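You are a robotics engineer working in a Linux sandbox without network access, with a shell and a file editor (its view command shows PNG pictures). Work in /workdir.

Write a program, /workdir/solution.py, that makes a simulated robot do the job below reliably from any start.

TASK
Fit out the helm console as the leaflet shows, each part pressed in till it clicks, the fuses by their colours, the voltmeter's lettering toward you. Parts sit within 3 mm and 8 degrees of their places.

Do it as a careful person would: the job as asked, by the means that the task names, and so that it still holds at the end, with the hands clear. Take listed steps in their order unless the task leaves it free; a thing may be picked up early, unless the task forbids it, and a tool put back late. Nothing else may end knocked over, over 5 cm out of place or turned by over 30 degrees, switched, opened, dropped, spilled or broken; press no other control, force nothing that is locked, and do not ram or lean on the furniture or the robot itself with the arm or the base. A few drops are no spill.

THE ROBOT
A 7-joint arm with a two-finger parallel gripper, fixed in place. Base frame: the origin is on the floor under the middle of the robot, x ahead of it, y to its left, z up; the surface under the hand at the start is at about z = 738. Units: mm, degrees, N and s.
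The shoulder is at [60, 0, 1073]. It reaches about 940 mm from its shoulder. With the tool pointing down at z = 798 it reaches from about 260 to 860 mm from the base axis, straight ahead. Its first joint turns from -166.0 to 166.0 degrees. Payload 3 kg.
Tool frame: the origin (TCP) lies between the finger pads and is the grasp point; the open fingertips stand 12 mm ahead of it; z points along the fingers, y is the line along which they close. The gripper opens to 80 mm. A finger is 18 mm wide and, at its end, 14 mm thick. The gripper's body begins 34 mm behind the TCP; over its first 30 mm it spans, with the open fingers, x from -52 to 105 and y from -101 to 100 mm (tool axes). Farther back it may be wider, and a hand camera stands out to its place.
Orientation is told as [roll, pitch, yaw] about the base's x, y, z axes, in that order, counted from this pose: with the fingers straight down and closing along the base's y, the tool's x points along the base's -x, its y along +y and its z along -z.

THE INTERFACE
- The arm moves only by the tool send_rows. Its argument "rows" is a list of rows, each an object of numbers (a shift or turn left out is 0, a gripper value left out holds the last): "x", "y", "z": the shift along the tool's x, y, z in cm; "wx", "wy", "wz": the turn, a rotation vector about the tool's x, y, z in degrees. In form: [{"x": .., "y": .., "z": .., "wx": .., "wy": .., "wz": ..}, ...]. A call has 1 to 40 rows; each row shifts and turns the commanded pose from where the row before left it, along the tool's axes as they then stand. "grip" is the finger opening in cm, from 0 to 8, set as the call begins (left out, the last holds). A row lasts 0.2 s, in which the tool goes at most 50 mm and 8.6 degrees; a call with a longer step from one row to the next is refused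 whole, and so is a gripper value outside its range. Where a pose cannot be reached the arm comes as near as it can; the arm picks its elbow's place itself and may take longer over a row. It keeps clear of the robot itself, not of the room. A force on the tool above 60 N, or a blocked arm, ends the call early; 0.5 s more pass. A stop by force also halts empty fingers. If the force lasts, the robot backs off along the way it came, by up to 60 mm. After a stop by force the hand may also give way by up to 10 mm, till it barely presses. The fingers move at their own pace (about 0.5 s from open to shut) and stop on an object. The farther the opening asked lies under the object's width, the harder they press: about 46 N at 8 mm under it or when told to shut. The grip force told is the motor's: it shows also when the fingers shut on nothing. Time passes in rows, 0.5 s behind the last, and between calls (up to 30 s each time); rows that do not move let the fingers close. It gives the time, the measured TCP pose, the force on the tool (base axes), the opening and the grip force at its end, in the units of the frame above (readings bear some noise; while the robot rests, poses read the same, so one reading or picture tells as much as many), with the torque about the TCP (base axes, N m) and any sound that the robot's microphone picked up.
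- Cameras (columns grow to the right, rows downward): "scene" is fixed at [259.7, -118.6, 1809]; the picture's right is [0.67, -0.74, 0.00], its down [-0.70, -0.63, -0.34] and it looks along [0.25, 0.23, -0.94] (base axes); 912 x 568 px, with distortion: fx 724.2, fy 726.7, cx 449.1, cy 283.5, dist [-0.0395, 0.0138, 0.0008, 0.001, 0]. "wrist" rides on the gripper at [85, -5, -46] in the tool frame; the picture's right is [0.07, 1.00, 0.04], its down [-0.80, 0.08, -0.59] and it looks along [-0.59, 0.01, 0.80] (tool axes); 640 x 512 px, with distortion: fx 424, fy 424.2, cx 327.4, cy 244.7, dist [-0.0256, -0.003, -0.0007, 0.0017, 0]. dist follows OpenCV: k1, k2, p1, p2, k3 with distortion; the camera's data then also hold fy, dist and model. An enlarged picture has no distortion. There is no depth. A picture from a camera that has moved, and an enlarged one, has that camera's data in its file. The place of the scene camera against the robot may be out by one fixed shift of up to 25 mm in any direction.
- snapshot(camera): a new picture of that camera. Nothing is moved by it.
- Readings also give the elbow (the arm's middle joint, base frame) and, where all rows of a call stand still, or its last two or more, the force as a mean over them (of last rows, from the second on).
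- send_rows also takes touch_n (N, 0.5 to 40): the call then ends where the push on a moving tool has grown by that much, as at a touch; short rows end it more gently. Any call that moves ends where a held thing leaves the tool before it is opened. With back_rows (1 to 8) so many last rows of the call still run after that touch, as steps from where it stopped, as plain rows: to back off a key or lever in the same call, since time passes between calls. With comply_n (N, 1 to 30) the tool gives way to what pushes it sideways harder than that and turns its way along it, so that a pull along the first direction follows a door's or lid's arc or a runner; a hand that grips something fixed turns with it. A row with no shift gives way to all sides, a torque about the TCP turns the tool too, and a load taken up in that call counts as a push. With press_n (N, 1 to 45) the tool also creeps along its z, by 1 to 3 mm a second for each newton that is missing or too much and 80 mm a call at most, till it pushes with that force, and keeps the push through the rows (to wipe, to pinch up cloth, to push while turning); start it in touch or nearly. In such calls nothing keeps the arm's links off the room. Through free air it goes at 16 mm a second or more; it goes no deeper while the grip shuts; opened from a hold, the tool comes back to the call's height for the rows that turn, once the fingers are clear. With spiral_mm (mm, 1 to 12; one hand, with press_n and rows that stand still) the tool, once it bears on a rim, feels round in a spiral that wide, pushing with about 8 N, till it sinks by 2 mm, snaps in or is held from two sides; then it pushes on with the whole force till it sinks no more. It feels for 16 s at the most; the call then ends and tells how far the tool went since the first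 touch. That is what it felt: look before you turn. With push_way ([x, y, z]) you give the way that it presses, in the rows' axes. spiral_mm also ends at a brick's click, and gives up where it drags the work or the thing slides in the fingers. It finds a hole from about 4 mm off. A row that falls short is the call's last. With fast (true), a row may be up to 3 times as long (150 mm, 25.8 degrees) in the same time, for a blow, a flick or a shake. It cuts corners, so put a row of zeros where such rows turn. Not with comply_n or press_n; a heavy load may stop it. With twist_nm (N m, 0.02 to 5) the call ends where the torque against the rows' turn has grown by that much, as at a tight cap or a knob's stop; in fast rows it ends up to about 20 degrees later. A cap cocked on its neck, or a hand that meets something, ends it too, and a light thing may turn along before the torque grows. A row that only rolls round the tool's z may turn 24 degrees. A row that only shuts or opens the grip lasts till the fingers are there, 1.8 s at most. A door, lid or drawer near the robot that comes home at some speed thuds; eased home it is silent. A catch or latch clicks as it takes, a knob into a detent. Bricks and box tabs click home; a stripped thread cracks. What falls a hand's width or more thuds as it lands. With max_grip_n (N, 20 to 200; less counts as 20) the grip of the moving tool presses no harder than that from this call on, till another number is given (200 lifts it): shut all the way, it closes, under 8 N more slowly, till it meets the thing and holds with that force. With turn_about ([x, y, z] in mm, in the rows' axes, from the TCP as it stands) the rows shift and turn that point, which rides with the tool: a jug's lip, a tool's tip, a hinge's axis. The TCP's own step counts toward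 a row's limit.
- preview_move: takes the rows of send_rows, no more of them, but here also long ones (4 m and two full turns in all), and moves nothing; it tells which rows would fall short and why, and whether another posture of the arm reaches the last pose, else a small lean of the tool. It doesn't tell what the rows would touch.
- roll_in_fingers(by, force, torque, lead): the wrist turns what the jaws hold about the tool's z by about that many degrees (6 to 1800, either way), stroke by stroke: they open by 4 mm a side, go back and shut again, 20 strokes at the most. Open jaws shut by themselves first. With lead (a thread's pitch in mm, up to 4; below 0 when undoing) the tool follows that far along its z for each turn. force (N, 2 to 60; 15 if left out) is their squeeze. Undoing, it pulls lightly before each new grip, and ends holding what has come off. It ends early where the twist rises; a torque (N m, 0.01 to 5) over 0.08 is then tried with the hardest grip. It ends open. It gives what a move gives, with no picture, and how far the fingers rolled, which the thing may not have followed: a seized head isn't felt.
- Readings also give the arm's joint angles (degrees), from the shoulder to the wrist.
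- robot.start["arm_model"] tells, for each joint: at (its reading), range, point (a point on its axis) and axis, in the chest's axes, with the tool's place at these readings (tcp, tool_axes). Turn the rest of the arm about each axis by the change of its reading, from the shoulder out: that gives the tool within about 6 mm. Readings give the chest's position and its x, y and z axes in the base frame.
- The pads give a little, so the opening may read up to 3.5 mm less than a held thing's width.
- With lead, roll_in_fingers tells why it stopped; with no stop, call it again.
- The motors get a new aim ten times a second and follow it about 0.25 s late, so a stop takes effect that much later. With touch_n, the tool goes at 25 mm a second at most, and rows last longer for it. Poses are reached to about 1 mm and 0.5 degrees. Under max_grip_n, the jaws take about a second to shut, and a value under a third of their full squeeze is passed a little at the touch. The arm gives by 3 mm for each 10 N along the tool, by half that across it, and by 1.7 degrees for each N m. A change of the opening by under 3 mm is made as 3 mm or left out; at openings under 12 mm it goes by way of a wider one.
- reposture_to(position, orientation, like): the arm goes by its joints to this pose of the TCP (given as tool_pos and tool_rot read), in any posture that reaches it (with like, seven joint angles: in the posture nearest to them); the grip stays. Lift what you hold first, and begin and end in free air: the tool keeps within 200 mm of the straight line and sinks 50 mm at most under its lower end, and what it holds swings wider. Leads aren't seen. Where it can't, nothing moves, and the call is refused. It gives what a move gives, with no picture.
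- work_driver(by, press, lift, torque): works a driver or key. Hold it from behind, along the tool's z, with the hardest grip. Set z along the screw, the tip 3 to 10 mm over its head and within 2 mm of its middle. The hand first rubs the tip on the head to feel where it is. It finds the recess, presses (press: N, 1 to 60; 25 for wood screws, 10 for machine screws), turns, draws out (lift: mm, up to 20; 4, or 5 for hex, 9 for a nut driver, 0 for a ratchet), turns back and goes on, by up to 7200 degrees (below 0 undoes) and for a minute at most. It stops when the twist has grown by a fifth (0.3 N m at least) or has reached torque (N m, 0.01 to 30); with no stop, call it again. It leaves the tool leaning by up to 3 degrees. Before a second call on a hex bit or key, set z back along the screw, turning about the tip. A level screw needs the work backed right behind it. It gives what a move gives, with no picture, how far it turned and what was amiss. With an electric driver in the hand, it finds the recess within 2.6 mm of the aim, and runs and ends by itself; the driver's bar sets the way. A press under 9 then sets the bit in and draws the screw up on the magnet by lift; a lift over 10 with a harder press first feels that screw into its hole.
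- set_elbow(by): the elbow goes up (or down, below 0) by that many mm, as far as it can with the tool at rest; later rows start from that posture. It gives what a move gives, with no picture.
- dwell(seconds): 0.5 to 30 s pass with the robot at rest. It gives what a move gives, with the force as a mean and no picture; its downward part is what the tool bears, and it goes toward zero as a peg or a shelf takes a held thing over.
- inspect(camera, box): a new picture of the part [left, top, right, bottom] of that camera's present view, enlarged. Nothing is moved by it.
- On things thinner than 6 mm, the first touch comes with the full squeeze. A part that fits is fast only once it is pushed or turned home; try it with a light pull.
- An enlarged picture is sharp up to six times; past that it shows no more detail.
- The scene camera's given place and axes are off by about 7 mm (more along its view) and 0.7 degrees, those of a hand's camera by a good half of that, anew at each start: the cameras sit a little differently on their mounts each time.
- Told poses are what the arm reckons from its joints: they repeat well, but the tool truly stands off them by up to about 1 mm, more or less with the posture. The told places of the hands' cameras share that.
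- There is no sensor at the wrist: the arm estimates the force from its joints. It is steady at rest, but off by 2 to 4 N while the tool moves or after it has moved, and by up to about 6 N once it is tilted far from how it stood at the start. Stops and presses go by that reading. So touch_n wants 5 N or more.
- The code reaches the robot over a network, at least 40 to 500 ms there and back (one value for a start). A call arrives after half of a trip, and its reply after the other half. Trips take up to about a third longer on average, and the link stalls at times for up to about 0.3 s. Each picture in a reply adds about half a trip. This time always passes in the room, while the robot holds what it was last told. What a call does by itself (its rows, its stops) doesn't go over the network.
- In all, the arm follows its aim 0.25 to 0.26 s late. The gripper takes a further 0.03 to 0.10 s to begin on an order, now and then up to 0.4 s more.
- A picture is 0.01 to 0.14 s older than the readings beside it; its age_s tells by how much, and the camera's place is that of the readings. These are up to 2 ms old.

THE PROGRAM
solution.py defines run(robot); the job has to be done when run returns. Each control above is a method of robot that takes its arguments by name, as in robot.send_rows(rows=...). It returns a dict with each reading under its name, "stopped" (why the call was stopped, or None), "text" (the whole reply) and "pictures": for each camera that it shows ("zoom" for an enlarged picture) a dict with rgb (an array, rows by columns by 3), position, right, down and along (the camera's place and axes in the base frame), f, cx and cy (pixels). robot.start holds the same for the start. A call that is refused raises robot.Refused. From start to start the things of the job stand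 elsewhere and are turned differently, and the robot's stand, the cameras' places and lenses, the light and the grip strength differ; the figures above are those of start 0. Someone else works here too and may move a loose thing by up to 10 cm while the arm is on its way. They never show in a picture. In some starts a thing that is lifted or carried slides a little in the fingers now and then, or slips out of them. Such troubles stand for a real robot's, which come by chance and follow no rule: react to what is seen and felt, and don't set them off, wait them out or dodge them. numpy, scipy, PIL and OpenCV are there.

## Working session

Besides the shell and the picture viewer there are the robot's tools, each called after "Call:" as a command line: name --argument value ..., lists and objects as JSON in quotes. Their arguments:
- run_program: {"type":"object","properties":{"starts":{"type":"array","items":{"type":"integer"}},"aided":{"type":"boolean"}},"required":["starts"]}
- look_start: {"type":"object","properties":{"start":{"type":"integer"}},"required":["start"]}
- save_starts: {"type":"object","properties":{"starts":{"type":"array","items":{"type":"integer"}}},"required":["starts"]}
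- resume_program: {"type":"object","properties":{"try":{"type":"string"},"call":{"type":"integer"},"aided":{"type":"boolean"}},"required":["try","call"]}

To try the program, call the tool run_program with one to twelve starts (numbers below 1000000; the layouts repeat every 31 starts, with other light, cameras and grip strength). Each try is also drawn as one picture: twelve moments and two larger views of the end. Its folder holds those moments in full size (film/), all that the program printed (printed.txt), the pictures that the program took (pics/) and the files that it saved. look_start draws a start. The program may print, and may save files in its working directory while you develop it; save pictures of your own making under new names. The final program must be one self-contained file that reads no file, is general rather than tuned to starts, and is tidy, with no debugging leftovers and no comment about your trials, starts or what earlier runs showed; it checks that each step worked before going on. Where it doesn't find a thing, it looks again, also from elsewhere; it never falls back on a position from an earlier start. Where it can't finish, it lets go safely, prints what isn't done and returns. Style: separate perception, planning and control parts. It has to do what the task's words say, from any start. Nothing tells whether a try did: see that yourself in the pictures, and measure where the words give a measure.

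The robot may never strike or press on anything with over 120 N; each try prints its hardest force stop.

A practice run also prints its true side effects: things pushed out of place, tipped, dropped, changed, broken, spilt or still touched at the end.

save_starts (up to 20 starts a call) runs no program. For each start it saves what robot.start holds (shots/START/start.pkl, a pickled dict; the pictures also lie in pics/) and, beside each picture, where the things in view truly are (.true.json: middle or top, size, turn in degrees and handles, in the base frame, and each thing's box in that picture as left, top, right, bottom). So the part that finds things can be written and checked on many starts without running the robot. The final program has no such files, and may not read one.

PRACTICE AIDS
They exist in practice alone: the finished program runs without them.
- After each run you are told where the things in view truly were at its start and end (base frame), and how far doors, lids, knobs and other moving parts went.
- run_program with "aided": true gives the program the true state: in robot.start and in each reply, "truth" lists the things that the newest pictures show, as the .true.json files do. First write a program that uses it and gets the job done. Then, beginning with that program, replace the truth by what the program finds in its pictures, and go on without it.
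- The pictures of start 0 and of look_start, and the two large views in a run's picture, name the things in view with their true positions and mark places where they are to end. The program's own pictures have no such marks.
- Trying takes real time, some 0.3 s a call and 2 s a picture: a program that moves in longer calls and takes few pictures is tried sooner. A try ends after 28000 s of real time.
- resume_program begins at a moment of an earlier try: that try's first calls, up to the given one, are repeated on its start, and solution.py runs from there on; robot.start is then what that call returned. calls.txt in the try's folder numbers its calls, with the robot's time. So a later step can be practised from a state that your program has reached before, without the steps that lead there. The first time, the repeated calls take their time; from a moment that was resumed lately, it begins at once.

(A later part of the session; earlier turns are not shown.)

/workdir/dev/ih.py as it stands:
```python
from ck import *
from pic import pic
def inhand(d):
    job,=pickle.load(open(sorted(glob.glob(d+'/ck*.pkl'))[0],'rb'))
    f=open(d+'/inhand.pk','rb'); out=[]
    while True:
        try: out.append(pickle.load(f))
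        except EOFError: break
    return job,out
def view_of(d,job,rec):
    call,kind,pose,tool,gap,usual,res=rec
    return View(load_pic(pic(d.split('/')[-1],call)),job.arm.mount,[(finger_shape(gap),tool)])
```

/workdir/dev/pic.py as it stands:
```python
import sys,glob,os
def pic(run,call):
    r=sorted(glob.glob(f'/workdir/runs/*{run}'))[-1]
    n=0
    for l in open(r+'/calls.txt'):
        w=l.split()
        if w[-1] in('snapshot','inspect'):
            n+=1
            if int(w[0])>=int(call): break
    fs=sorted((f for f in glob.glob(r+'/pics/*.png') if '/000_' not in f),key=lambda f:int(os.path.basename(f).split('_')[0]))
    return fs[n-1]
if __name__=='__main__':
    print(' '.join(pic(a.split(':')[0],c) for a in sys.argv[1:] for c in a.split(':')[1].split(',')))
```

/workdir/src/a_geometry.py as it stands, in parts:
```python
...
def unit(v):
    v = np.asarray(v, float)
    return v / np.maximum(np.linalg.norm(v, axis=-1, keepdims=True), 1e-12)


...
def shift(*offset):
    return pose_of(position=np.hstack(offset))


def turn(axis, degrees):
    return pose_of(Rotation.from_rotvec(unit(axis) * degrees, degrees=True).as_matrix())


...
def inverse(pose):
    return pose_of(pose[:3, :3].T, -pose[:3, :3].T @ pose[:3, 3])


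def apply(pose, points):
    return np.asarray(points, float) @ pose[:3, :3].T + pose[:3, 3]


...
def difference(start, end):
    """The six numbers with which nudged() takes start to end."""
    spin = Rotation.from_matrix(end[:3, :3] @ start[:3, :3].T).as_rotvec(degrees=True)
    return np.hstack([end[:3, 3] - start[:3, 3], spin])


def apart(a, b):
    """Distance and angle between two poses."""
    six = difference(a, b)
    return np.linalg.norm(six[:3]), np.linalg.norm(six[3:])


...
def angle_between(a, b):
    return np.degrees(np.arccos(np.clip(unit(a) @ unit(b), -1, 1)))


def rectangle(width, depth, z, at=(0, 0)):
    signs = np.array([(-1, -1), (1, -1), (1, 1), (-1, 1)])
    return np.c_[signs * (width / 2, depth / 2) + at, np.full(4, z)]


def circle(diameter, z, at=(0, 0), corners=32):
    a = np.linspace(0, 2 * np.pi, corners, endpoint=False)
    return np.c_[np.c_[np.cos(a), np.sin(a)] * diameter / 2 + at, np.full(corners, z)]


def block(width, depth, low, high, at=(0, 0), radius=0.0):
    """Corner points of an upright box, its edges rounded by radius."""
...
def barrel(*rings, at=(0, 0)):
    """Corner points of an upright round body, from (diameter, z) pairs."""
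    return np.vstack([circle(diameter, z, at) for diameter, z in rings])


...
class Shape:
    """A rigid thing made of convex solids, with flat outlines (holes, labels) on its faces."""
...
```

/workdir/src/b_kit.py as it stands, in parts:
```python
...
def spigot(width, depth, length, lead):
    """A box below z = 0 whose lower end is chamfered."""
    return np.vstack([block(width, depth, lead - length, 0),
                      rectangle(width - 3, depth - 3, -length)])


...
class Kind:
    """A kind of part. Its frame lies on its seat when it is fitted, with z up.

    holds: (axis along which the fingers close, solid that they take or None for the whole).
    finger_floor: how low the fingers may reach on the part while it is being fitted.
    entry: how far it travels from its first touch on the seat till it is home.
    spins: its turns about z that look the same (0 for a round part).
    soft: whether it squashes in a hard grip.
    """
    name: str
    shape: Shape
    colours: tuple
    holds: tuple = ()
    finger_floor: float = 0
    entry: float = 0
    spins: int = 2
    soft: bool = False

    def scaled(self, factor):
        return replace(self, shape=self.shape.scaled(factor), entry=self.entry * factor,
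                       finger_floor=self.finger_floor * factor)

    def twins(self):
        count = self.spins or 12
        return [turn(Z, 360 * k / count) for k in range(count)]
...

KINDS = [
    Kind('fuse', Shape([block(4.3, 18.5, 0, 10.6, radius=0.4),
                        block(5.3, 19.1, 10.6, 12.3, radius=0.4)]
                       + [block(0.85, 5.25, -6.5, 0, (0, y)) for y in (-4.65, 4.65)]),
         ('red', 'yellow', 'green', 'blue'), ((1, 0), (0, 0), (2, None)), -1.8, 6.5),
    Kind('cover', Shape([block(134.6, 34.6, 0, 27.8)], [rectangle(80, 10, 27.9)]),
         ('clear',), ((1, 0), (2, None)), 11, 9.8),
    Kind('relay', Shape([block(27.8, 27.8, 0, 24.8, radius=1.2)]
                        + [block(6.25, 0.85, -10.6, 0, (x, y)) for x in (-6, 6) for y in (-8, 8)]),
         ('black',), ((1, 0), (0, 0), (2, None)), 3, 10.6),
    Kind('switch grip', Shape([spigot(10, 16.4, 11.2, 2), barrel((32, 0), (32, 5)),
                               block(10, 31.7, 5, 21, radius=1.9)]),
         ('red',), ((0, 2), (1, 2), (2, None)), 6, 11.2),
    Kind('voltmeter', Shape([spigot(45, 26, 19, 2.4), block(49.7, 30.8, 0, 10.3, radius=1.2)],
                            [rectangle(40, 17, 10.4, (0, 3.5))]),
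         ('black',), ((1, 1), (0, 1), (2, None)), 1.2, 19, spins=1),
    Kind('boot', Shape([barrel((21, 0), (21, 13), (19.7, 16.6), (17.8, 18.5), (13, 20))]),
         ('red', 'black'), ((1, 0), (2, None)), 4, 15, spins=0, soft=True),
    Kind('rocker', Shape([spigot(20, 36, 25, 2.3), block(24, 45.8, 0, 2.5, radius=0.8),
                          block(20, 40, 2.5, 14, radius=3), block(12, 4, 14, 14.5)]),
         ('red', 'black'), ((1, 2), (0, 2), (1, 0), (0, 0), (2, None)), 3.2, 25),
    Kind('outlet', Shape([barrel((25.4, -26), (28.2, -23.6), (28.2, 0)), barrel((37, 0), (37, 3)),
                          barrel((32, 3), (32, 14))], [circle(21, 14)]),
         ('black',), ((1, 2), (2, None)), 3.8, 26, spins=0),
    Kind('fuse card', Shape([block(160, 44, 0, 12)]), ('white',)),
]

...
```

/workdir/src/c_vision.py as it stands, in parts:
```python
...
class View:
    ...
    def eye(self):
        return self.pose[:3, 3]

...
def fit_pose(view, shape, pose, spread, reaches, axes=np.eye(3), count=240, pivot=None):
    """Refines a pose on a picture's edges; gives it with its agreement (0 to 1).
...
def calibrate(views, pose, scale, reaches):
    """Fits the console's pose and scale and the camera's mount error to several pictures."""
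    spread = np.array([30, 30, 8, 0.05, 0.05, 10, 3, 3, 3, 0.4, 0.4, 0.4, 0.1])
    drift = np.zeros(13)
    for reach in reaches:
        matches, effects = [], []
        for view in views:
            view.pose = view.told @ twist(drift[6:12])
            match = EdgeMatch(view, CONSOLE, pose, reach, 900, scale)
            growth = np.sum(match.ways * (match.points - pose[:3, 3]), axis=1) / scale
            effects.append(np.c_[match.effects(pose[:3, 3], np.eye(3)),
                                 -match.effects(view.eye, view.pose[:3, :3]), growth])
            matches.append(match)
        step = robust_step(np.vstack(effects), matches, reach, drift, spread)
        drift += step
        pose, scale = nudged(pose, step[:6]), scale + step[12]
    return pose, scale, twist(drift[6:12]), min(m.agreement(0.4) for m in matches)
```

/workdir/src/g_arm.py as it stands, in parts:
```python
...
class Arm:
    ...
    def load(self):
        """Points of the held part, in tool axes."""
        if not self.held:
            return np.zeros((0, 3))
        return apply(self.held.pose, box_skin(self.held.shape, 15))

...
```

```bash
cd /workdir && cp -r src /tmp/src_026 && python3 - <<'E'
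import re
def sub(f,a,b,n=1):
    s=open(f).read(); assert s.count(a)>=1,(f,a); open(f,'w').write(s.replace(a,b,n))
f='src/b_kit.py'
s=open(f).read()
a=s.index('KINDS = ['); b=s.index("    Kind('fuse card'")
s=s[:a]+'''KINDS = [
    Kind('fuse', Shape([block(4.45, 18.5, 0, 10.45, radius=0.4),
                        block(5.35, 19.1, 10.45, 12.4, radius=0.4)]
                       + [block(0.85, 5.3, -6.6, 0, (0, y)) for y in (-4.7, 4.7)]),
         ('red', 'yellow', 'green', 'blue'), ((1, 0), (0, 0), (2, None)), -1.8, 6.6, 1.0),
    Kind('cover', Shape([block(134.6, 34.6, 0, 27.8)], [rectangle(80, 10, 27.9)]),
         ('clear',), ((1, 0), (2, None)), 11, 9.8, 3.5),
    Kind('relay', Shape([block(27.8, 27.8, 0, 24.8, radius=1.2)]
                        + [block(6.25, 0.85, -10.6, 0, (x, y)) for x in (-6, 6) for y in (-8, 8)]),
         ('black',), ((1, 0), (0, 0), (2, None)), 3, 10.6, 1.6),
    Kind('switch grip', Shape([spigot(10.2, 16.3, 11.1, 2), barrel((32, 0), (32, 5)),
                               block(10, 32, 5, 21, radius=1.9)]),
         ('red',), ((0, 2), (1, 2), (2, None)), 6, 11.1, 4),
    Kind('voltmeter', Shape([spigot(45, 26, 18, 2.4), block(49.8, 30.8, 0, 11.1, radius=1.4)],
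                            [rectangle(40, 17, 11.2, (0, 3.5))]),
         ('black',), ((1, 1), (0, 1), (2, None)), 2.2, 18, 7, spins=1),
    Kind('boot', Shape([barrel((21, 0), (21, 13), (19.7, 16.6), (17.8, 18.5), (13, 20))]),
         ('red', 'black'), ((1, 0), (2, None)), 4, 15, 5, spins=0, soft=True),
    Kind('rocker', Shape([spigot(20.2, 36.4, 24.3, 2.3), block(25, 46, 0, 2.9, radius=0.8),
                          block(20.5, 40.1, 2.9, 14.7, radius=3), block(12, 4, 14.7, 15.2)]),
         ('red', 'black'), ((1, 2), (0, 2), (1, 0), (0, 0), (2, None)), 3.7, 24.3, 9),
    Kind('outlet', Shape([barrel((25.4, -25.7), (28.2, -23.3), (28.2, 0)),
                          barrel((37, 0), (37, 3)), barrel((31.3, 3), (31.3, 14.1))],
                         [circle(21, 14.1)]),
         ('black',), ((1, 2), (2, None)), 3.8, 25.7, 9, spins=0),
'''+s[b:]
open(f,'w').write(s)
sub(f,'''    spins: its turns about z''','''    lead: how far it has to sink from the seat's rim to count as entered.
    spins: its turns about z''')
sub(f,"    entry: how far it travels from its first touch on the seat till it is home.","    entry: how far it travels from the seat's rim till it is home.")
sub(f,'''    entry: float = 0
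''','''    entry: float = 0
    lead: float = 0
''')
sub(f,'''                       finger_floor=self.finger_floor * factor)''','''                       lead=self.lead * factor, finger_floor=self.finger_floor * factor)''')
f='src/c_vision.py'
sub(f,'''    spread = np.array([30, 30, 8, 0.05, 0.05, 10, 3, 3, 3, 0.4, 0.4, 0.4, 0.1])
    drift = np.zeros(13)
''','''    spread = np.array([30, 30, 8, 0.05, 0.05, 10, 3, 3, 6, 0.4, 0.4, 0.4, 0.1])
    drift = np.zeros(13)
    drift[6:12] = difference(np.eye(4), inverse(views[0].told) @ views[0].pose)
''')
E
cat > dev/t48.py <<'E'
from ih import *
import collections
def fit_in_hand2(view, shape, pose, tool, downs, usual=0.0, spread=(0.4, 0.5, 0.4, 0.4, 1, 0.4)):
    def fit(slide=(0, 0, 0), spin=0.0):
        start = tool @ shift(slide) @ turn(Y, spin) @ inverse(tool) @ pose
        found, agreement = fit_pose(view, shape, start, spread,
                                    (2, 1.5, 1, 0.7, 0.5, 0.5), tool[:3, :3], 500, tool[:3, 3])
        drift = apart(tool, found @ inverse(start) @ tool)[0]
        return agreement - 0.06 * drift, drift, found, agreement, np.linalg.norm(slide)+abs(spin)
    base = max((fit((0,y,0)) for y in (0,-.8,.8)),key=lambda f:f[0]-.03*f[4])
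    oth=[fit(s*unit(w*(1,0,1))) for w in downs for s in range(3,14,2)]+[fit(spin=s) for s in (-8,8)]
    return base,max(oth,key=lambda f:f[0]-.005*f[4])
out=[]
for d in sorted(glob.glob('/workdir/runs/026*'))[int(sys.argv[1])::2]:
    job,recs=inhand(d); kinds={k.name:k.scaled(job.bench.scale) for k in KINDS}; prev=None
    for rec in recs[:62]:
        call,kind,pose,tool,gap,usual,res=rec; v=view_of(d,job,rec); sh=kinds[kind].shape
        if not usual or prev is None or prev[3]!=kind: 
            pose=pose@shift(0,0,{'rocker':-.7,'voltmeter':-1}.get(kind,0)); downs=[]; u=0
        else: pose=tool@prev[0]; u=prev[1]; downs=np.linspace(prev[2],-tool[2,:3],1+round(angle_between(prev[2],-tool[2,:3])/35))
        if kind=='boot':
            h=inverse(tool)@pose; q=inverse(h)@np.diag([1,min(1,(gap+.7)/(2*sh.high[0])),1,1])@h; sh=Shape([apply(q,s) for s in sh.solids])
        b,o=fit_in_hand2(v,sh,pose,tool,downs,u)
        use=o if u and o[0]-.005*o[4]>b[0]+.1 else b
        prev=inverse(tool)@use[2],use[3],-tool[2,:3],kind
        dd=lambda f:difference(np.eye(4),inverse(tool)@f[2]@inverse(pose)@tool)
        out.append((d[-3:],call,kind,u,b[3],b[1],o[3],o[0]-.005*o[4]-b[0],dd(b),dd(o)))
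pickle.dump(out,open(f'/tmp/ih{sys.argv[1]}.pk','wb'))
E
cd dev; time (python3 t48.py 0 & python3 t48.py 1; wait); cat > t49.py <<'E'
import pickle,numpy as np
np.set_printoptions(suppress=True,precision=1,linewidth=170)
R=sorted(sum((pickle.load(open(f'/tmp/ih{k}.pk','rb')) for k in (0,1)),[]),key=lambda r:r[:2])
for k in sorted({r[2] for r in R}):
    for first in (1,0):
        S=[r for r in R if r[2]==k and (r[3]==0)==first and r[0]!='165' and r[7]<.1]
        print(k,first,len(S),np.quantile([r[4] for r in S],(0,.1,.5)).round(2).tolist(),np.std([r[8] for r in S],0).round(2).tolist())
for r in R:
    if r[3] and r[7]>0.02 or r[4]<.4: print(*r[:3],*['%.2f'%x for x in r[3:8]],r[8],r[9])
E
python3 t49.py
```

```text
boot 1 27 [0.02, 0.75, 0.94] [0.21, 0.31, 0.35, 0.05, 0.25, 0.02]
boot 0 24 [0.91, 0.92, 0.96] [0.3, 0.18, 0.41, 0.04, 0.39, 0.02]
cover 1 11 [0.71, 0.72, 0.87] [0.2, 0.27, 0.32, 0.07, 0.2, 0.16]
cover 0 11 [0.73, 0.79, 0.83] [0.36, 0.35, 0.26, 0.07, 0.24, 0.17]
fuse 1 102 [0.01, 0.86, 0.94] [0.22, 0.24, 0.29, 0.18, 0.52, 0.13]
fuse 0 92 [0.67, 0.89, 0.94] [0.17, 0.28, 0.3, 0.17, 0.35, 0.13]
outlet 1 9 [0.86, 0.86, 0.89] [0.18, 0.31, 0.3, 0.25, 0.26, 0.04]
outlet 0 9 [0.85, 0.88, 0.91] [0.29, 0.31, 0.43, 0.15, 0.14, 0.02]
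relay 1 32 [0.15, 0.81, 0.88] [0.19, 0.32, 0.37, 0.19, 0.42, 0.13]
relay 0 29 [0.79, 0.87, 0.91] [0.27, 0.32, 0.32, 0.13, 0.26, 0.09]
rocker 1 78 [0.26, 0.7, 0.83] [0.39, 0.29, 0.36, 0.21, 0.79, 0.14]
rocker 0 88 [0.64, 0.79, 0.89] [0.28, 0.26, 0.33, 0.13, 0.58, 0.11]
switch grip 1 14 [0.03, 0.18, 0.94] [0.13, 0.3, 0.3, 0.16, 0.19, 0.11]
switch grip 0 8 [0.89, 0.9, 0.93] [0.27, 0.25, 0.17, 0.12, 0.09, 0.06]
voltmeter 1 11 [0.86, 0.86, 0.95] [0.37, 0.23, 0.31, 0.15, 0.21, 0.06]
voltmeter 0 10 [0.93, 0.94, 0.97] [0.41, 0.22, 0.47, 0.06, 0.24, 0.2]
163 425 relay 0.00 0.15 0.18 0.12 -0.10 [-0.1 -0.1 -0.1  0.   0.1 -0. ] [-0.4 -0.3 -0.5  0.1 -7.8 -0.1]
163 516 switch grip 0.00 0.13 0.55 0.09 -0.07 [ 0.1 -0.5  0.2  0.1  0.  -0.1] [ 0.1 -0.1  0.2  0.1 -8.1 -0. ]
163 691 rocker 0.89 0.55 0.72 0.75 0.15 [ 0.3  0.3  0.6 -0.1  0.5  0. ] [-5.8  0.2  3.6 -0.1  0.   0. ]
163 838 rocker 0.84 0.04 0.43 0.80 0.68 [-0.  -0.4  0.   0.  -0.  -0. ] [ 6.2 -0.5  7.1 -0.   2.   0. ]
164 223 fuse 0.96 0.81 0.07 0.99 0.14 [-0.  -0.  -0.1  0.  -0.5 -0. ] [-2.4  0.   1.9  0.1  0.3 -0. ]
165 218 fuse 0.00 0.29 0.29 0.41 0.07 [-0.1 -0.2 -0.2  0.   0.2 -0. ] [-0.1 -0.3 -0.2  0.   8.2 -0.1]
165 606 fuse 0.81 0.35 0.82 0.87 0.52 [ 0.4 -0.2  0.6 -0.   0.9  0. ] [ 2.6 -0.3  1.9  0.   1.2  0. ]
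165 830 fuse 0.98 0.94 1.03 0.96 0.03 [ 0.1 -0.   1.   0.   0.1  0. ] [-1.7  0.1  1.8  0.   1.2 -0. ]
166 313 fuse 0.00 0.20 0.36 0.24 0.00 [-0.2  0.2 -0.2 -0.  -0.  -0. ] [-0.1  0.2 -0.2 -0.  -8.4  0. ]
166 548 boot 0.00 0.02 0.12 0.02 -0.04 [-0.  -0.1 -0.1  0.   0.  -0. ] [ 0.1  0.   0.1 -0.   7.9 -0. ]
167 349 rocker 0.65 0.54 0.41 0.82 0.22 [ 0.1  0.4  0.2 -0.1  0.1  0. ] [-0.3  0.4 -0.5  0.  -8.4 -0.1]
167 573 boot 0.00 0.03 0.21 0.03 -0.04 [ 0.1  0.2  0.  -0.   0.   0. ] [-0. -0. -0.  0. -8. -0.]
168 217 fuse 0.62 0.51 0.49 0.96 0.39 [-0.1  0.4 -0.2 -0.1 -0.7 -0. ] [-0.3  0.4  1.9 -0.1  0.7 -0. ]
168 665 rocker 0.89 0.41 0.28 0.86 0.41 [ 0.1 -0.2  0.2 -0.  -0.3 -0. ] [ 0.  -0.2  3.  -0.1 -1.1 -0. ]
169 457 switch grip 0.00 0.03 0.05 0.03 -0.04 [ 0.   0.1  0.  -0.   0.   0. ] [-0.  -0.1 -0.   0.   7.9  0. ]
169 820 rocker 0.87 0.73 1.09 0.93 0.18 [ 0.3 -0.6 -0.9 -0.1  4.1  0.1] [-0.3 -0.7 -0.2 -0.6  7.   0.3]
170 319 fuse 0.00 0.30 0.11 0.12 -0.22 [-0.  -0.1 -0.1  0.1 -0.2 -0.1] [-0.1 -0.  -0.1 -0.   7.8 -0. ]
170 864 rocker 0.85 0.84 1.69 0.87 0.09 [ 1.1 -0.1  1.1 -0.2 -1.2  0.2] [-0.1 -0.2  2.8 -0.3  0.5  0.2]
171 271 fuse 0.00 0.01 0.20 0.01 -0.03 [ 0.  -0.2  0.   0.   0.  -0. ] [-0.  -0.1 -0.1  0.   8.  -0. ]
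172 449 relay 0.93 0.62 0.43 0.97 0.31 [ 0.2  0.3  0.3 -0.  -0.2  0. ] [-6.5  0.   2.9  0.1 -0.2 -0.1]
173 467 switch grip 0.00 0.31 0.27 0.32 -0.04 [-0.1  0.1 -0.2  0.1 -0.  -0. ] [ 0.1 -0.3  0.   0.1 -7.9 -0. ]
173 496 voltmeter 0.95 0.74 1.40 0.94 0.22 [ 0.9 -0.2  1.  -0.2 -1.6  0.2] [ 0.1 -0.2  2.2 -0.3  0.   0.1]
174 504 voltmeter 0.95 0.31 0.94 0.97 0.66 [ 0.1  0.4  0.8  0.1  1.2 -0.2] [ 0.3  0.3  3.4  0.1 -0.3 -0. ]
174 647 rocker 0.00 0.26 0.36 0.16 -0.12 [-0.1  0.3 -0.2 -0.  -0.2 -0. ] [-0.   0.1 -0.   0.  -8.   0. ]
174 672 rocker 0.93 0.37 0.41 0.90 0.50 [ 0.2 -0.3 -0.2 -0.   1.1 -0. ] [ 2.3 -0.3  2.7  0.   1.4  0. ]
174 827 outlet 0.86 0.34 0.13 0.92 0.50 [ 0.   0.   0.1 -0.   0.2 -0. ] [-0.8 -0.   4.1 -0.  -1.2 -0. ]
real	1m16.588s
user	2m25.481s
sys	0m0.846s
```

```bash
cd /workdir && wc -l src/*.py && cat src/a_geometry.py src/b_kit.py
```

```text
   183 src/a_geometry.py
   152 src/b_kit.py
   240 src/c_vision.py
   410 src/d_things.py
   308 src/e_planning.py
   339 src/f_grasps.py
   144 src/g_arm.py
   391 src/h_job.py
  2167 total
"""Fits out the helm console in the leaflet's order.

The file has five parts: geometry, the kit's shapes, perception, planning and control.
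Lengths are in mm, angles in degrees; a pose is a 4 x 4 matrix in the base frame.
"""
import contextlib
import functools
import itertools
from dataclasses import dataclass, replace

import cv2
import numpy as np
from scipy import ndimage
from scipy.sparse.csgraph import dijkstra
from scipy.spatial import ConvexHull, KDTree
from scipy.spatial.transform import Rotation

# ======================================================================================
# Geometry
# ======================================================================================

X, Y, Z = np.eye(3)


def unit(v):
    v = np.asarray(v, float)
    return v / np.maximum(np.linalg.norm(v, axis=-1, keepdims=True), 1e-12)


def pose_of(rotation=np.eye(3), position=(0, 0, 0)):
    pose = np.eye(4)
    pose[:3, :3], pose[:3, 3] = rotation, position
    return pose


def shift(*offset):
    return pose_of(position=np.hstack(offset))


def turn(axis, degrees):
    return pose_of(Rotation.from_rotvec(unit(axis) * degrees, degrees=True).as_matrix())


def twist(six):
    """The pose of a shift (first three numbers) and a rotation vector (last three)."""
    return pose_of(Rotation.from_rotvec(six[3:6], degrees=True).as_matrix(), six[:3])


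def inverse(pose):
    return pose_of(pose[:3, :3].T, -pose[:3, :3].T @ pose[:3, 3])


def apply(pose, points):
    return np.asarray(points, float) @ pose[:3, :3].T + pose[:3, 3]


def nudged(pose, six):
    """The pose shifted, and turned about its own origin, along the base axes."""
    return pose_of(twist(six)[:3, :3] @ pose[:3, :3], pose[:3, 3] + six[:3])


def difference(start, end):
    """The six numbers with which nudged() takes start to end."""
    spin = Rotation.from_matrix(end[:3, :3] @ start[:3, :3].T).as_rotvec(degrees=True)
    return np.hstack([end[:3, 3] - start[:3, 3], spin])


def apart(a, b):
    """Distance and angle between two poses."""
    six = difference(a, b)
    return np.linalg.norm(six[:3]), np.linalg.norm(six[3:])


def heading(v):
    return np.degrees(np.arctan2(v[1], v[0]))


def angle_between(a, b):
    return np.degrees(np.arccos(np.clip(unit(a) @ unit(b), -1, 1)))


def rectangle(width, depth, z, at=(0, 0)):
    signs = np.array([(-1, -1), (1, -1), (1, 1), (-1, 1)])
    return np.c_[signs * (width / 2, depth / 2) + at, np.full(4, z)]


def circle(diameter, z, at=(0, 0), corners=32):
    a = np.linspace(0, 2 * np.pi, corners, endpoint=False)
    return np.c_[np.c_[np.cos(a), np.sin(a)] * diameter / 2 + at, np.full(corners, z)]


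def block(width, depth, low, high, at=(0, 0), radius=0.0):
    """Corner points of an upright box, its edges rounded by radius."""
    core = np.vstack([rectangle(width - 2 * radius, depth - 2 * radius, z, at)
                      for z in (low + radius, high - radius)])
    if not radius:
        return core
    octant = unit([v for v in itertools.product(range(5), repeat=3)
                   if sum(v) == min(4, 1 + round(radius * 1.3))])
    outward = np.sign(core - core.mean(0))
    return (core[:, None] + radius * outward[:, None] * octant).reshape(-1, 3)


def barrel(*rings, at=(0, 0)):
    """Corner points of an upright round body, from (diameter, z) pairs."""
    return np.vstack([circle(diameter, z, at) for diameter, z in rings])


def box_around(points, pose=np.eye(4), margin=0.0):
    """The box (pose, half sizes) around points that are given in a frame."""
    low, high = points.min(0), points.max(0)
    return pose @ shift((low + high) / 2), (high - low) / 2 + margin


class Shape:
    """A rigid thing made of convex solids, with flat outlines (holes, labels) on its faces."""

    def __init__(self, solids, outlines=()):
        self.solids, self.outlines = list(solids), list(outlines)
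        self.points = np.vstack(self.solids + self.outlines)
        self.planes, edges, normals, first = [], [], [], 0
        for solid in self.solids:
            hull = ConvexHull(solid)
            self.planes.append(np.unique(hull.equations.round(5), axis=0))
            for face, neighbours in enumerate(hull.neighbors):
                for corner, other in enumerate(neighbours):
                    pair = hull.equations[[face, other], :3]
                    if face < other and pair[0] @ pair[1] < 0.9999:
                        edges.append(first + np.delete(hull.simplices[face], corner))
                        normals.append(pair)
            first += len(solid)
        for ring in self.outlines:
            normal = unit(np.cross(ring[1] - ring[0], ring[2] - ring[1]))
            edges += [(first + k, first + (k + 1) % len(ring)) for k in range(len(ring))]
            normals += [(normal, normal)] * len(ring)
            first += len(ring)
        self.edges, self.normals = np.array(edges), np.array(normals)
        bend = np.sum(self.normals[:, 0] * self.normals[:, 1], axis=1)
        self.sharp = (bend < 0.6) | (bend > 0.9999)
        self.low, self.high = self.points.min(0), self.points.max(0)
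        self.middle = (self.low + self.high) / 2
        self.radius = np.linalg.norm(self.points - self.middle, axis=1).max()
        self.balls = np.array([(*s.mean(0), np.linalg.norm(s - s.mean(0), axis=1).max())
                               for s in self.solids])

    def scaled(self, factor):
        return Shape([s * factor for s in self.solids], [o * factor for o in self.outlines])

    def hides(self, points, eye):
        """Which points this shape hides from the eye (all in the shape's frame)."""
        hidden = np.zeros(len(points), bool)
        if not len(points):
            return hidden
        middle = points.mean(0)
        span, off_ray = np.linalg.norm(points - middle, axis=1).max(), self.balls[:, :3] - middle
        off_ray -= np.outer(np.maximum(off_ray @ unit(eye - middle), 0), unit(eye - middle))
        for near in np.flatnonzero(np.linalg.norm(off_ray, axis=1) < span + self.balls[:, 3]):
            planes = self.planes[near]
            outside = points @ planes[:, :3].T + planes[:, 3] + 0.04
            rate = (eye - points) @ planes[:, :3].T + 1e-12
            crossing = -outside / rate
            enters = np.where(rate < 0, crossing, 0).max(1, initial=0)
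            leaves = np.where(rate > 0, crossing, 1).min(1, initial=1)
            hidden |= enters < leaves
        return hidden

    def seen_edges(self, eye, count):
        """Evenly spread samples of the edges seen from the eye: (edge number, share along it)."""
        a, b = self.points[self.edges.T]
        facing = np.einsum('eki,ei->ek', self.normals, eye - a) > 0
        shown = np.flatnonzero((facing[:, 0] != facing[:, 1]) | (self.sharp & facing[:, 0]))
        length = np.linalg.norm(np.cross(b[shown] - a[shown], unit(eye - a[shown])), axis=1)
        ends = np.cumsum(length)
        spots = (np.arange(count) + 0.5) / count * ends[-1]
        which = np.searchsorted(ends, spots)
        edge, share = shown[which], (ends[which] - spots) / length[which]
        clear = ~self.hides(self.edge_points(edge, share)[0], eye)
        return edge[clear], share[clear]

    def edge_points(self, edge, share):
        """Places and directions of edge samples."""
        a, b = self.points[self.edges[edge].T]
        return a + share[:, None] * (b - a), unit(b - a)
from a_geometry import *  # BUILD-DROP


# ======================================================================================
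# The kit at its nominal size; its true scale is measured on the console
# ======================================================================================

PANEL = (276, 196, 40)      # the console's frame: middle of the panel, x right, y back, z up
FUSE_BLOCK, MAIN_SWITCH, METER_HOLE, OUTLET_HOLE = (-52, 62), (-14, -2), (-92, 3), (97, -57)
FUSE_SLOTS = [(-100 + 24 * k, 62) for k in range(5)]
RELAY_SOCKETS = [(56, 62), (108, 62)]
POSTS = {'red': (56, 3), 'black': (108, 3)}
ROCKER_HOLES = [(-105 + 46 * k, -57) for k in range(4)]
COLOUR_MARKS = [rectangle(16, 4.1, 12.1, (x, 50.1)) for x, _ in FUSE_SLOTS]
CUT_OUTS = ([rectangle(21.8, 37.8, 0, at) for at in ROCKER_HOLES]
            + [rectangle(46.8, 27.2, 0, METER_HOLE), circle(30, 0, OUTLET_HOLE)])
CONSOLE = Shape(
    [block(*PANEL[:2], -PANEL[2], 0), block(40, 36, 0, 13, MAIN_SWITCH),
     block(138, 38, 0, 2.2, FUSE_BLOCK), block(128, 28, 2.2, 12, FUSE_BLOCK)]
    + [block(32, 32, 0, 12, at) for at in RELAY_SOCKETS]
    + [barrel((26, 0), (26, 6), at=at) for at in POSTS.values()]
    + [barrel((6, 6), (6, 20), (4, 21), at=at) for at in POSTS.values()],
    CUT_OUTS + COLOUR_MARKS)
FEET = Shape([block(16, 24, -40, -35, (x, y)) for x in (-146, 146) for y in (-69, 69)])
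LEAFLET_SIZE, LEAFLET_LEAN = (424, 304), turn(X, -30)
LEAFLET = Shape([apply(LEAFLET_LEAN, block(LEAFLET_SIZE[0], 2, 0, LEAFLET_SIZE[1]))])
CARD_SLOTS = [(-60 + 30 * k, 0, 12.3) for k in range(5)]


def spigot(width, depth, length, lead):
    """A box below z = 0 whose lower end is chamfered."""
    return np.vstack([block(width, depth, lead - length, 0),
                      rectangle(width - 3, depth - 3, -length)])


@dataclass(eq=False)
class Kind:
    """A kind of part. Its frame lies on its seat when it is fitted, with z up.

    holds: (axis along which the fingers close, solid that they take or None for the whole).
    finger_floor: how low the fingers may reach on the part while it is being fitted.
    entry: how far it travels from the seat's rim till it is home.
    lead: how far it has to sink from the seat's rim to count as entered.
    spins: its turns about z that look the same (0 for a round part).
    soft: whether it squashes in a hard grip.
    """
    name: str
    shape: Shape
    colours: tuple
    holds: tuple = ()
    finger_floor: float = 0
    entry: float = 0
    lead: float = 0
    spins: int = 2
    soft: bool = False

    def scaled(self, factor):
        return replace(self, shape=self.shape.scaled(factor), entry=self.entry * factor,
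                       lead=self.lead * factor, finger_floor=self.finger_floor * factor)

    def twins(self):
        count = self.spins or 12
        return [turn(Z, 360 * k / count) for k in range(count)]

    @property
    def stands(self):
        """Whether its lower end is wide enough to stand on."""
        foot = self.shape.points[self.shape.points[:, 2] < self.shape.low[2] + 0.1]
        return np.ptp(foot[:, :2], axis=0).min() > 4

    def rests(self):
        """The poses in which the part can lie on a level surface at z = 0, upright first."""
        solids = self.shape.solids
        weight = np.average([(s.min(0) + s.max(0)) / 2 for s in solids], axis=0,
                            weights=[ConvexHull(s).volume for s in solids])
        points = np.vstack(solids) - weight
        planes = ConvexHull(points).equations
        downs = [-Z]
        for *down, offset in planes[np.argsort(-planes[:, 3])]:
            across = np.linalg.svd([down])[2][1:]
            feet = (points[points @ down + offset > -0.03] @ across.T).astype(np.float32)
            if cv2.pointPolygonTest(cv2.convexHull(feet), (0, 0), True) < 0.5 or -offset > 50:
                continue
            if not self.spins:
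                down = np.array([np.hypot(*down[:2]), 0, down[2]])
            if all(angle_between(twin[:3, :3] @ down, known) > 20
                   for twin in self.twins() for known in downs):
                downs.append(down)
        poses = [turn(np.cross(Z, d) if abs(d[2]) < 0.999 else Y, angle_between(d, -Z))
                 for d in downs]
        return [shift(-apply(p, self.shape.middle)[:2], -apply(p, self.shape.points)[:, 2].min())
                @ p for p in poses]


KINDS = [
    Kind('fuse', Shape([block(4.45, 18.5, 0, 10.45, radius=0.4),
                        block(5.35, 19.1, 10.45, 12.4, radius=0.4)]
                       + [block(0.85, 5.3, -6.6, 0, (0, y)) for y in (-4.7, 4.7)]),
         ('red', 'yellow', 'green', 'blue'), ((1, 0), (0, 0), (2, None)), -1.8, 6.6, 1.0),
    Kind('cover', Shape([block(134.6, 34.6, 0, 27.8)], [rectangle(80, 10, 27.9)]),
         ('clear',), ((1, 0), (2, None)), 11, 9.8, 3.5),
    Kind('relay', Shape([block(27.8, 27.8, 0, 24.8, radius=1.2)]
                        + [block(6.25, 0.85, -10.6, 0, (x, y)) for x in (-6, 6) for y in (-8, 8)]),
         ('black',), ((1, 0), (0, 0), (2, None)), 3, 10.6, 1.6),
    Kind('switch grip', Shape([spigot(10.2, 16.3, 11.1, 2), barrel((32, 0), (32, 5)),
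                               block(10, 32, 5, 21, radius=1.9)]),
         ('red',), ((0, 2), (1, 2), (2, None)), 6, 11.1, 4),
    Kind('voltmeter', Shape([spigot(45, 26, 18, 2.4), block(49.8, 30.8, 0, 11.1, radius=1.4)],
                            [rectangle(40, 17, 11.2, (0, 3.5))]),
         ('black',), ((1, 1), (0, 1), (2, None)), 2.2, 18, 7, spins=1),
    Kind('boot', Shape([barrel((21, 0), (21, 13), (19.7, 16.6), (17.8, 18.5), (13, 20))]),
         ('red', 'black'), ((1, 0), (2, None)), 4, 15, 5, spins=0, soft=True),
    Kind('rocker', Shape([spigot(20.2, 36.4, 24.3, 2.3), block(25, 46, 0, 2.9, radius=0.8),
                          block(20.5, 40.1, 2.9, 14.7, radius=3), block(12, 4, 14.7, 15.2)]),
         ('red', 'black'), ((1, 2), (0, 2), (1, 0), (0, 0), (2, None)), 3.7, 24.3, 9),
    Kind('outlet', Shape([barrel((25.4, -25.7), (28.2, -23.3), (28.2, 0)),
                          barrel((37, 0), (37, 3)), barrel((31.3, 3), (31.3, 14.1))],
                         [circle(21, 14.1)]),
         ('black',), ((1, 2), (2, None)), 3.8, 25.7, 9, spins=0),
    Kind('fuse card', Shape([block(160, 44, 0, 12)]), ('white',)),
]


@dataclass(eq=False)
class Seat:
    """Where a part of some kind and colour belongs, in the console's frame."""
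    kind: Kind
    colour: str
    place: np.ndarray
    part: 'Thing' = None    # what has been set into it
    done: bool = False      # whether that is pressed home

    def __str__(self):
        return f'{self.colour} {self.kind.name}'

    def takes(self, part):
        return part.kind is self.kind and part.colour == self.colour


def leaflet_steps(kinds, scale, fuse_colours):
    """The seats, step by step as the leaflet lists them."""
    steps = [[('fuse', colour, at, 12) for colour, at in zip(fuse_colours, FUSE_SLOTS)][::-1],
             [('cover', 'clear', FUSE_BLOCK, 2.2)],
             [('relay', 'black', at, 12) for at in RELAY_SOCKETS],
             [('switch grip', 'red', MAIN_SWITCH, 13), ('voltmeter', 'black', METER_HOLE, 0)],
             [('boot', colour, at, 6) for colour, at in POSTS.items()],
             [('rocker', colour, at, 0)
              for colour, at in zip(('black', 'black', 'black', 'red'), ROCKER_HOLES)],
             [('outlet', 'black', OUTLET_HOLE, 0)]]
    return [[Seat(kinds[name], colour, scale * np.array([*at, z])) for name, colour, at, z in step]
            for step in steps]
```

```bash
cd /workdir && cat src/c_vision.py
```

```text
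from b_kit import *  # BUILD-DROP


# ======================================================================================
# Perception: pictures, and fitting shapes to their edges
# ======================================================================================

class View:
    """A picture without lens distortion, and the camera's pose corrected by its mount error."""

    def __init__(self, picture, mount=np.eye(4), blockers=()):
        axes = np.column_stack([picture[name] for name in ('right', 'down', 'along')])
        self.told = pose_of(Rotation.from_matrix(axes).as_matrix(), picture['position'])
        self.pose = self.told @ mount
        self.blockers = list(blockers)          # (shape, pose) of what may hide other things
        self.focal = np.array([picture['f'], picture.get('fy', picture['f'])])
        self.centre = np.array([picture['cx'], picture['cy']])
        self.rgb = np.ascontiguousarray(picture['rgb'], np.uint8)
        self.size = np.array(self.rgb.shape[1::-1])
        if picture.get('dist') is not None:
            lens = np.diag([*self.focal, 1])
            lens[:2, 2] = self.centre
            maps = cv2.initUndistortRectifyMap(lens, np.asarray(picture['dist'], float), None,
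                                               lens, self.rgb.shape[1::-1], cv2.CV_32F)
            self.rgb = cv2.remap(self.rgb, *maps, cv2.INTER_CUBIC, borderMode=cv2.BORDER_REPLICATE)
        self.smooth = cv2.GaussianBlur(self.rgb.astype(np.float32), (0, 0), 0.9)

    @property
    def eye(self):
        return self.pose[:3, 3]

    def project(self, points):
        local = apply(inverse(self.pose), points)
        return local[..., :2] / np.maximum(local[..., 2:], 1) * self.focal + self.centre

    def on_level(self, pixels, z):
        """Where the rays of these pixels meet the level z."""
        flat = (np.asarray(pixels, float) - self.centre) / self.focal
        rays = flat @ self.pose[:3, :2].T + self.pose[:3, 2]
        return self.eye + rays * (z - self.eye[2]) / np.minimum(rays[..., 2:], -1e-3)

    def pixels_per_mm(self, point):
        return self.focal[0] / max((point - self.eye) @ self.pose[:3, 2], 60)

    def shows(self, points):
        """Which points lie in the picture and behind none of its blockers."""
        pixels = self.project(points)
        shown = np.all((pixels > 3) & (pixels < self.size - 4), axis=-1)
        for shape, pose in self.blockers:
            back = inverse(pose)
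            shown[shown] = ~shape.hides(apply(back, points[shown]), apply(back, self.eye))
        return shown

    def sample(self, pixels):
        """Colours at a grid (rows x columns x 2) of pixel places."""
        return cv2.remap(self.smooth, pixels.astype(np.float32), None, cv2.INTER_LINEAR,
                         borderMode=cv2.BORDER_REPLICATE)

    def slopes(self, pixels, normals, reach):
        """Colour slope along each normal, at whole pixels from -reach - 1 to reach + 1."""
        grid = pixels[:, None] + normals[:, None] * np.arange(-reach - 2, reach + 3)[:, None]
        along = normals[:, None, ::-1] * (1, -1)
        profile = sum(self.sample(grid + k * along) for k in (-2, 0, 2)) / 3
        return np.linalg.norm(profile[:, 2:] - profile[:, :-2], axis=2) / 2


class EdgeMatch:
    """A shape's visible edge samples, each paired with the likeliest picture edge near it.

    offsets: how far off the picture's edge lies (mm); weights: how clear it is (0 to 1);
    ways: the shift of the sample in space that follows a unit offset.
    """

    def __init__(self, view, shape, pose, reach, count, scale=1.0):
        samples = shape.seen_edges(apply(inverse(pose), view.eye) / scale, count)
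        points, directions = shape.edge_points(*samples)
        points, directions = apply(pose, points * scale), directions @ pose[:3, :3].T
        shown = view.shows(points)
        self.points, directions = points[shown], directions[shown]
        self.share_shown = shown.mean() if len(shown) else 0.0
        self.offsets, self.weights, self.ways = np.zeros(0), np.zeros(0), np.zeros((0, 3))
        self.pixel = 1.0
        if not shown.any():
            return
        self.pixel = 1 / view.pixels_per_mm(self.points.mean(0))
        pixels = view.project(self.points)
        normals = unit(view.project(self.points + 0.1 * directions) - pixels)[:, ::-1] * (-1, 1)
        self.ways = self.pixel * 10 * np.column_stack(
            [np.sum((view.project(self.points + 0.1 * axis) - pixels) * normals, axis=1)
             for axis in (X, Y, Z)])
        span = max(2, int(round(reach / self.pixel)))
        slope = view.slopes(pixels, normals, span)
        before, at, after = slope[:, :-2], slope[:, 1:-1], slope[:, 2:]
        steps = np.arange(-span, span + 1)
        clearness = np.where((at >= before) & (at > after) & (at > 1.5), at / (at + 5), 0)
        best = np.arange(len(at)), (clearness * np.exp(-0.7 * (steps / span) ** 2)).argmax(1)
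        curve = np.minimum(before[best] - 2 * at[best] + after[best], -1e-6)
        self.weights = clearness[best]
        fine = np.clip(0.5 * (before[best] - after[best]) / curve, -0.5, 0.5)
        self.offsets = (steps[best[1]] + fine) * self.pixel

    def effects(self, pivot, axes):
        """Change of the offsets per mm of shift and degree of turn about the given axes."""
        levers = np.radians(np.cross(self.points - pivot, self.ways))
        return np.hstack([self.ways @ axes, levers @ axes])

    def agreement(self, tolerance):
        """The share of the samples that lie on a clear edge."""
        if not len(self.offsets):
            return 0.0
        near = np.exp(-0.5 * (self.offsets / max(tolerance, self.pixel)) ** 2)
        return float(np.mean(near * np.clip((self.weights - 0.25) / 0.25, 0, 1)))


def robust_step(effects, matches, reach, drift, spread):
    """The change of the unknowns that best explains the offsets, outliers aside."""
    offsets = np.hstack([m.offsets for m in matches])
    weights = np.hstack([m.weights for m in matches])
    noise = max(0.2 * reach, 0.4 * np.mean([m.pixel for m in matches]))
    step = np.zeros(len(drift))
    for width in (4, 3, 2, 1.5, 1, 1):
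        trust = weights / (1 + ((offsets - effects @ step) / (width * noise)) ** 2) ** 2
        weighted = effects.T * trust / (3 * noise) ** 2
        step = np.linalg.solve(weighted @ effects + np.diag(spread ** -2.0),
                               weighted @ offsets - drift / spread ** 2)
    return step


def fit_pose(view, shape, pose, spread, reaches, axes=np.eye(3), count=240, pivot=None):
    """Refines a pose on a picture's edges; gives it with its agreement (0 to 1).

    spread: how far the pose may be off along and about the axes; reaches: how far to look for
    edges in each round.
    """
    spread, drift = np.maximum(spread, 1e-3), np.zeros(6)
    pivot = apply(inverse(pose), pivot) if pivot is not None else shape.middle
    for reach in reaches:
        match, middle = EdgeMatch(view, shape, pose, reach, count), apply(pose, pivot)
        if len(match.offsets) < 8:
            return pose, 0.0
        step = robust_step(match.effects(middle, axes), [match], reach, drift, spread)
        drift += step
        pose = shift(middle) @ twist(np.hstack([axes @ step[:3], axes @ step[3:]])) \
            @ shift(-middle) @ pose
    return pose, EdgeMatch(view, shape, pose, 0.6, count).agreement(0.25)


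class Plan:
    """A picture redrawn as seen from above, on a level rectangle about a frame's origin."""

    def __init__(self, view, frame, low, high, step):
        self.view, self.frame, self.low, self.step = view, frame, np.array(low, float), step
        xs, ys = (np.arange(a, b, step) for a, b in zip(low, high))
        self.places = np.dstack(np.meshgrid(xs, ys))
        pixels = view.project(self.to_space(self.places))
        self.rgb = view.sample(pixels)
        self.seen = np.all((pixels > 2) & (pixels < view.size - 3), axis=-1)
        for shape, pose in view.blockers:
            self.seen &= ~self.outline(shape, pose)

    def to_space(self, places):
        return places @ self.frame[:3, :2].T + self.frame[:3, 3]

    def to_cells(self, points):
        """Where points in space appear in the plan, as (column, row)."""
        eye = self.view.eye
        drop = np.maximum(eye[2] - points[..., 2:], 5)
        level = eye + (points - eye) * (eye[2] - self.frame[2, 3]) / drop
        return (apply(inverse(self.frame), level)[..., :2] - self.low) / self.step

    def outline(self, shape, pose):
        """The cells that a shape covers."""
        mask = np.zeros(self.rgb.shape[:2], np.uint8)
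        cells = np.clip(self.to_cells(apply(pose, shape.points)) * 4, -3e4, 3e4)
        ends = np.cumsum([len(solid) for solid in shape.solids])
        for corners in np.split(cells.round().astype(np.int32), ends)[:-1]:
            cv2.fillConvexPoly(mask, cv2.convexHull(corners), 1, shift=2)
        return mask > 0


# ======================================================================================
# Perception: the console
# ======================================================================================

ROUGH_TABLE_Z = 738         # as the task gives it; the true height is measured


def console_pattern(scale, step):
    """The panel from above: light, with dark holes and blocks."""
    half = np.array(PANEL[:2]) / 2 - 2
    pattern = np.ones((2 * half[::-1]).astype(int), np.float32)
    for shade, rings in ((0.25, CONSOLE.solids[1:]), (0.0, CUT_OUTS)):
        for ring in rings:
            cv2.fillConvexPoly(pattern, cv2.convexHull((ring[:, :2] + half).astype(np.int32)), shade)
    return cv2.resize(pattern, None, fx=scale / step, fy=scale / step, interpolation=cv2.INTER_AREA)


def find_console(view, table_z):
    """Seeks the console in a picture; gives its pose and scale, or None."""
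    step, half = 5.0, 450
    middle = view.on_level(view.centre, table_z + PANEL[2])
    plan = Plan(view, shift(middle), (-half, -half), (half + 1, half + 1), step / 2)
    grey = plan.rgb.mean(2)
    grey = cv2.GaussianBlur(np.where(plan.seen, grey, np.median(grey)), (0, 0), 1.2)[::2, ::2]
    grey = grey + 2.0 * (np.indices(grey.shape).sum(0) % 2).astype(np.float32)
    patterns = {scale: console_pattern(scale, step) for scale in (0.88, 0.94, 1.0, 1.06, 1.12)}
    found = []
    for yaw in range(0, 360, 4):
        spin = cv2.getRotationMatrix2D((half / step, half / step), yaw, 1)
        turned = cv2.warpAffine(grey, spin, grey.shape, borderMode=cv2.BORDER_REFLECT)
        for scale, pattern in patterns.items():
            _, score, _, corner = cv2.minMaxLoc(
                cv2.matchTemplate(turned, pattern, cv2.TM_CCOEFF_NORMED))
            place = (corner + (np.array(pattern.shape[::-1]) - 1) / 2) * step - half
            found.append((score, shift(middle) @ turn(Z, yaw) @ shift(place, 0), scale))
    score, pose, scale = max(found, key=lambda f: f[0])
    if score < 0.45:
        return None
    pose, scale, _, agreement = calibrate([view], pose, scale, (8, 6, 4, 3, 2))
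    return (pose, scale) if agreement > 0.45 else None


def calibrate(views, pose, scale, reaches):
    """Fits the console's pose and scale and the camera's mount error to several pictures."""
    spread = np.array([30, 30, 8, 0.05, 0.05, 10, 3, 3, 6, 0.4, 0.4, 0.4, 0.1])
    drift = np.zeros(13)
    drift[6:12] = difference(np.eye(4), inverse(views[0].told) @ views[0].pose)
    for reach in reaches:
        matches, effects = [], []
        for view in views:
            view.pose = view.told @ twist(drift[6:12])
            match = EdgeMatch(view, CONSOLE, pose, reach, 900, scale)
            growth = np.sum(match.ways * (match.points - pose[:3, 3]), axis=1) / scale
            effects.append(np.c_[match.effects(pose[:3, 3], np.eye(3)),
                                 -match.effects(view.eye, view.pose[:3, :3]), growth])
            matches.append(match)
        step = robust_step(np.vstack(effects), matches, reach, drift, spread)
        drift += step
        pose, scale = nudged(pose, step[:6]), scale + step[12]
    return pose, scale, twist(drift[6:12]), min(m.agreement(0.4) for m in matches)
```

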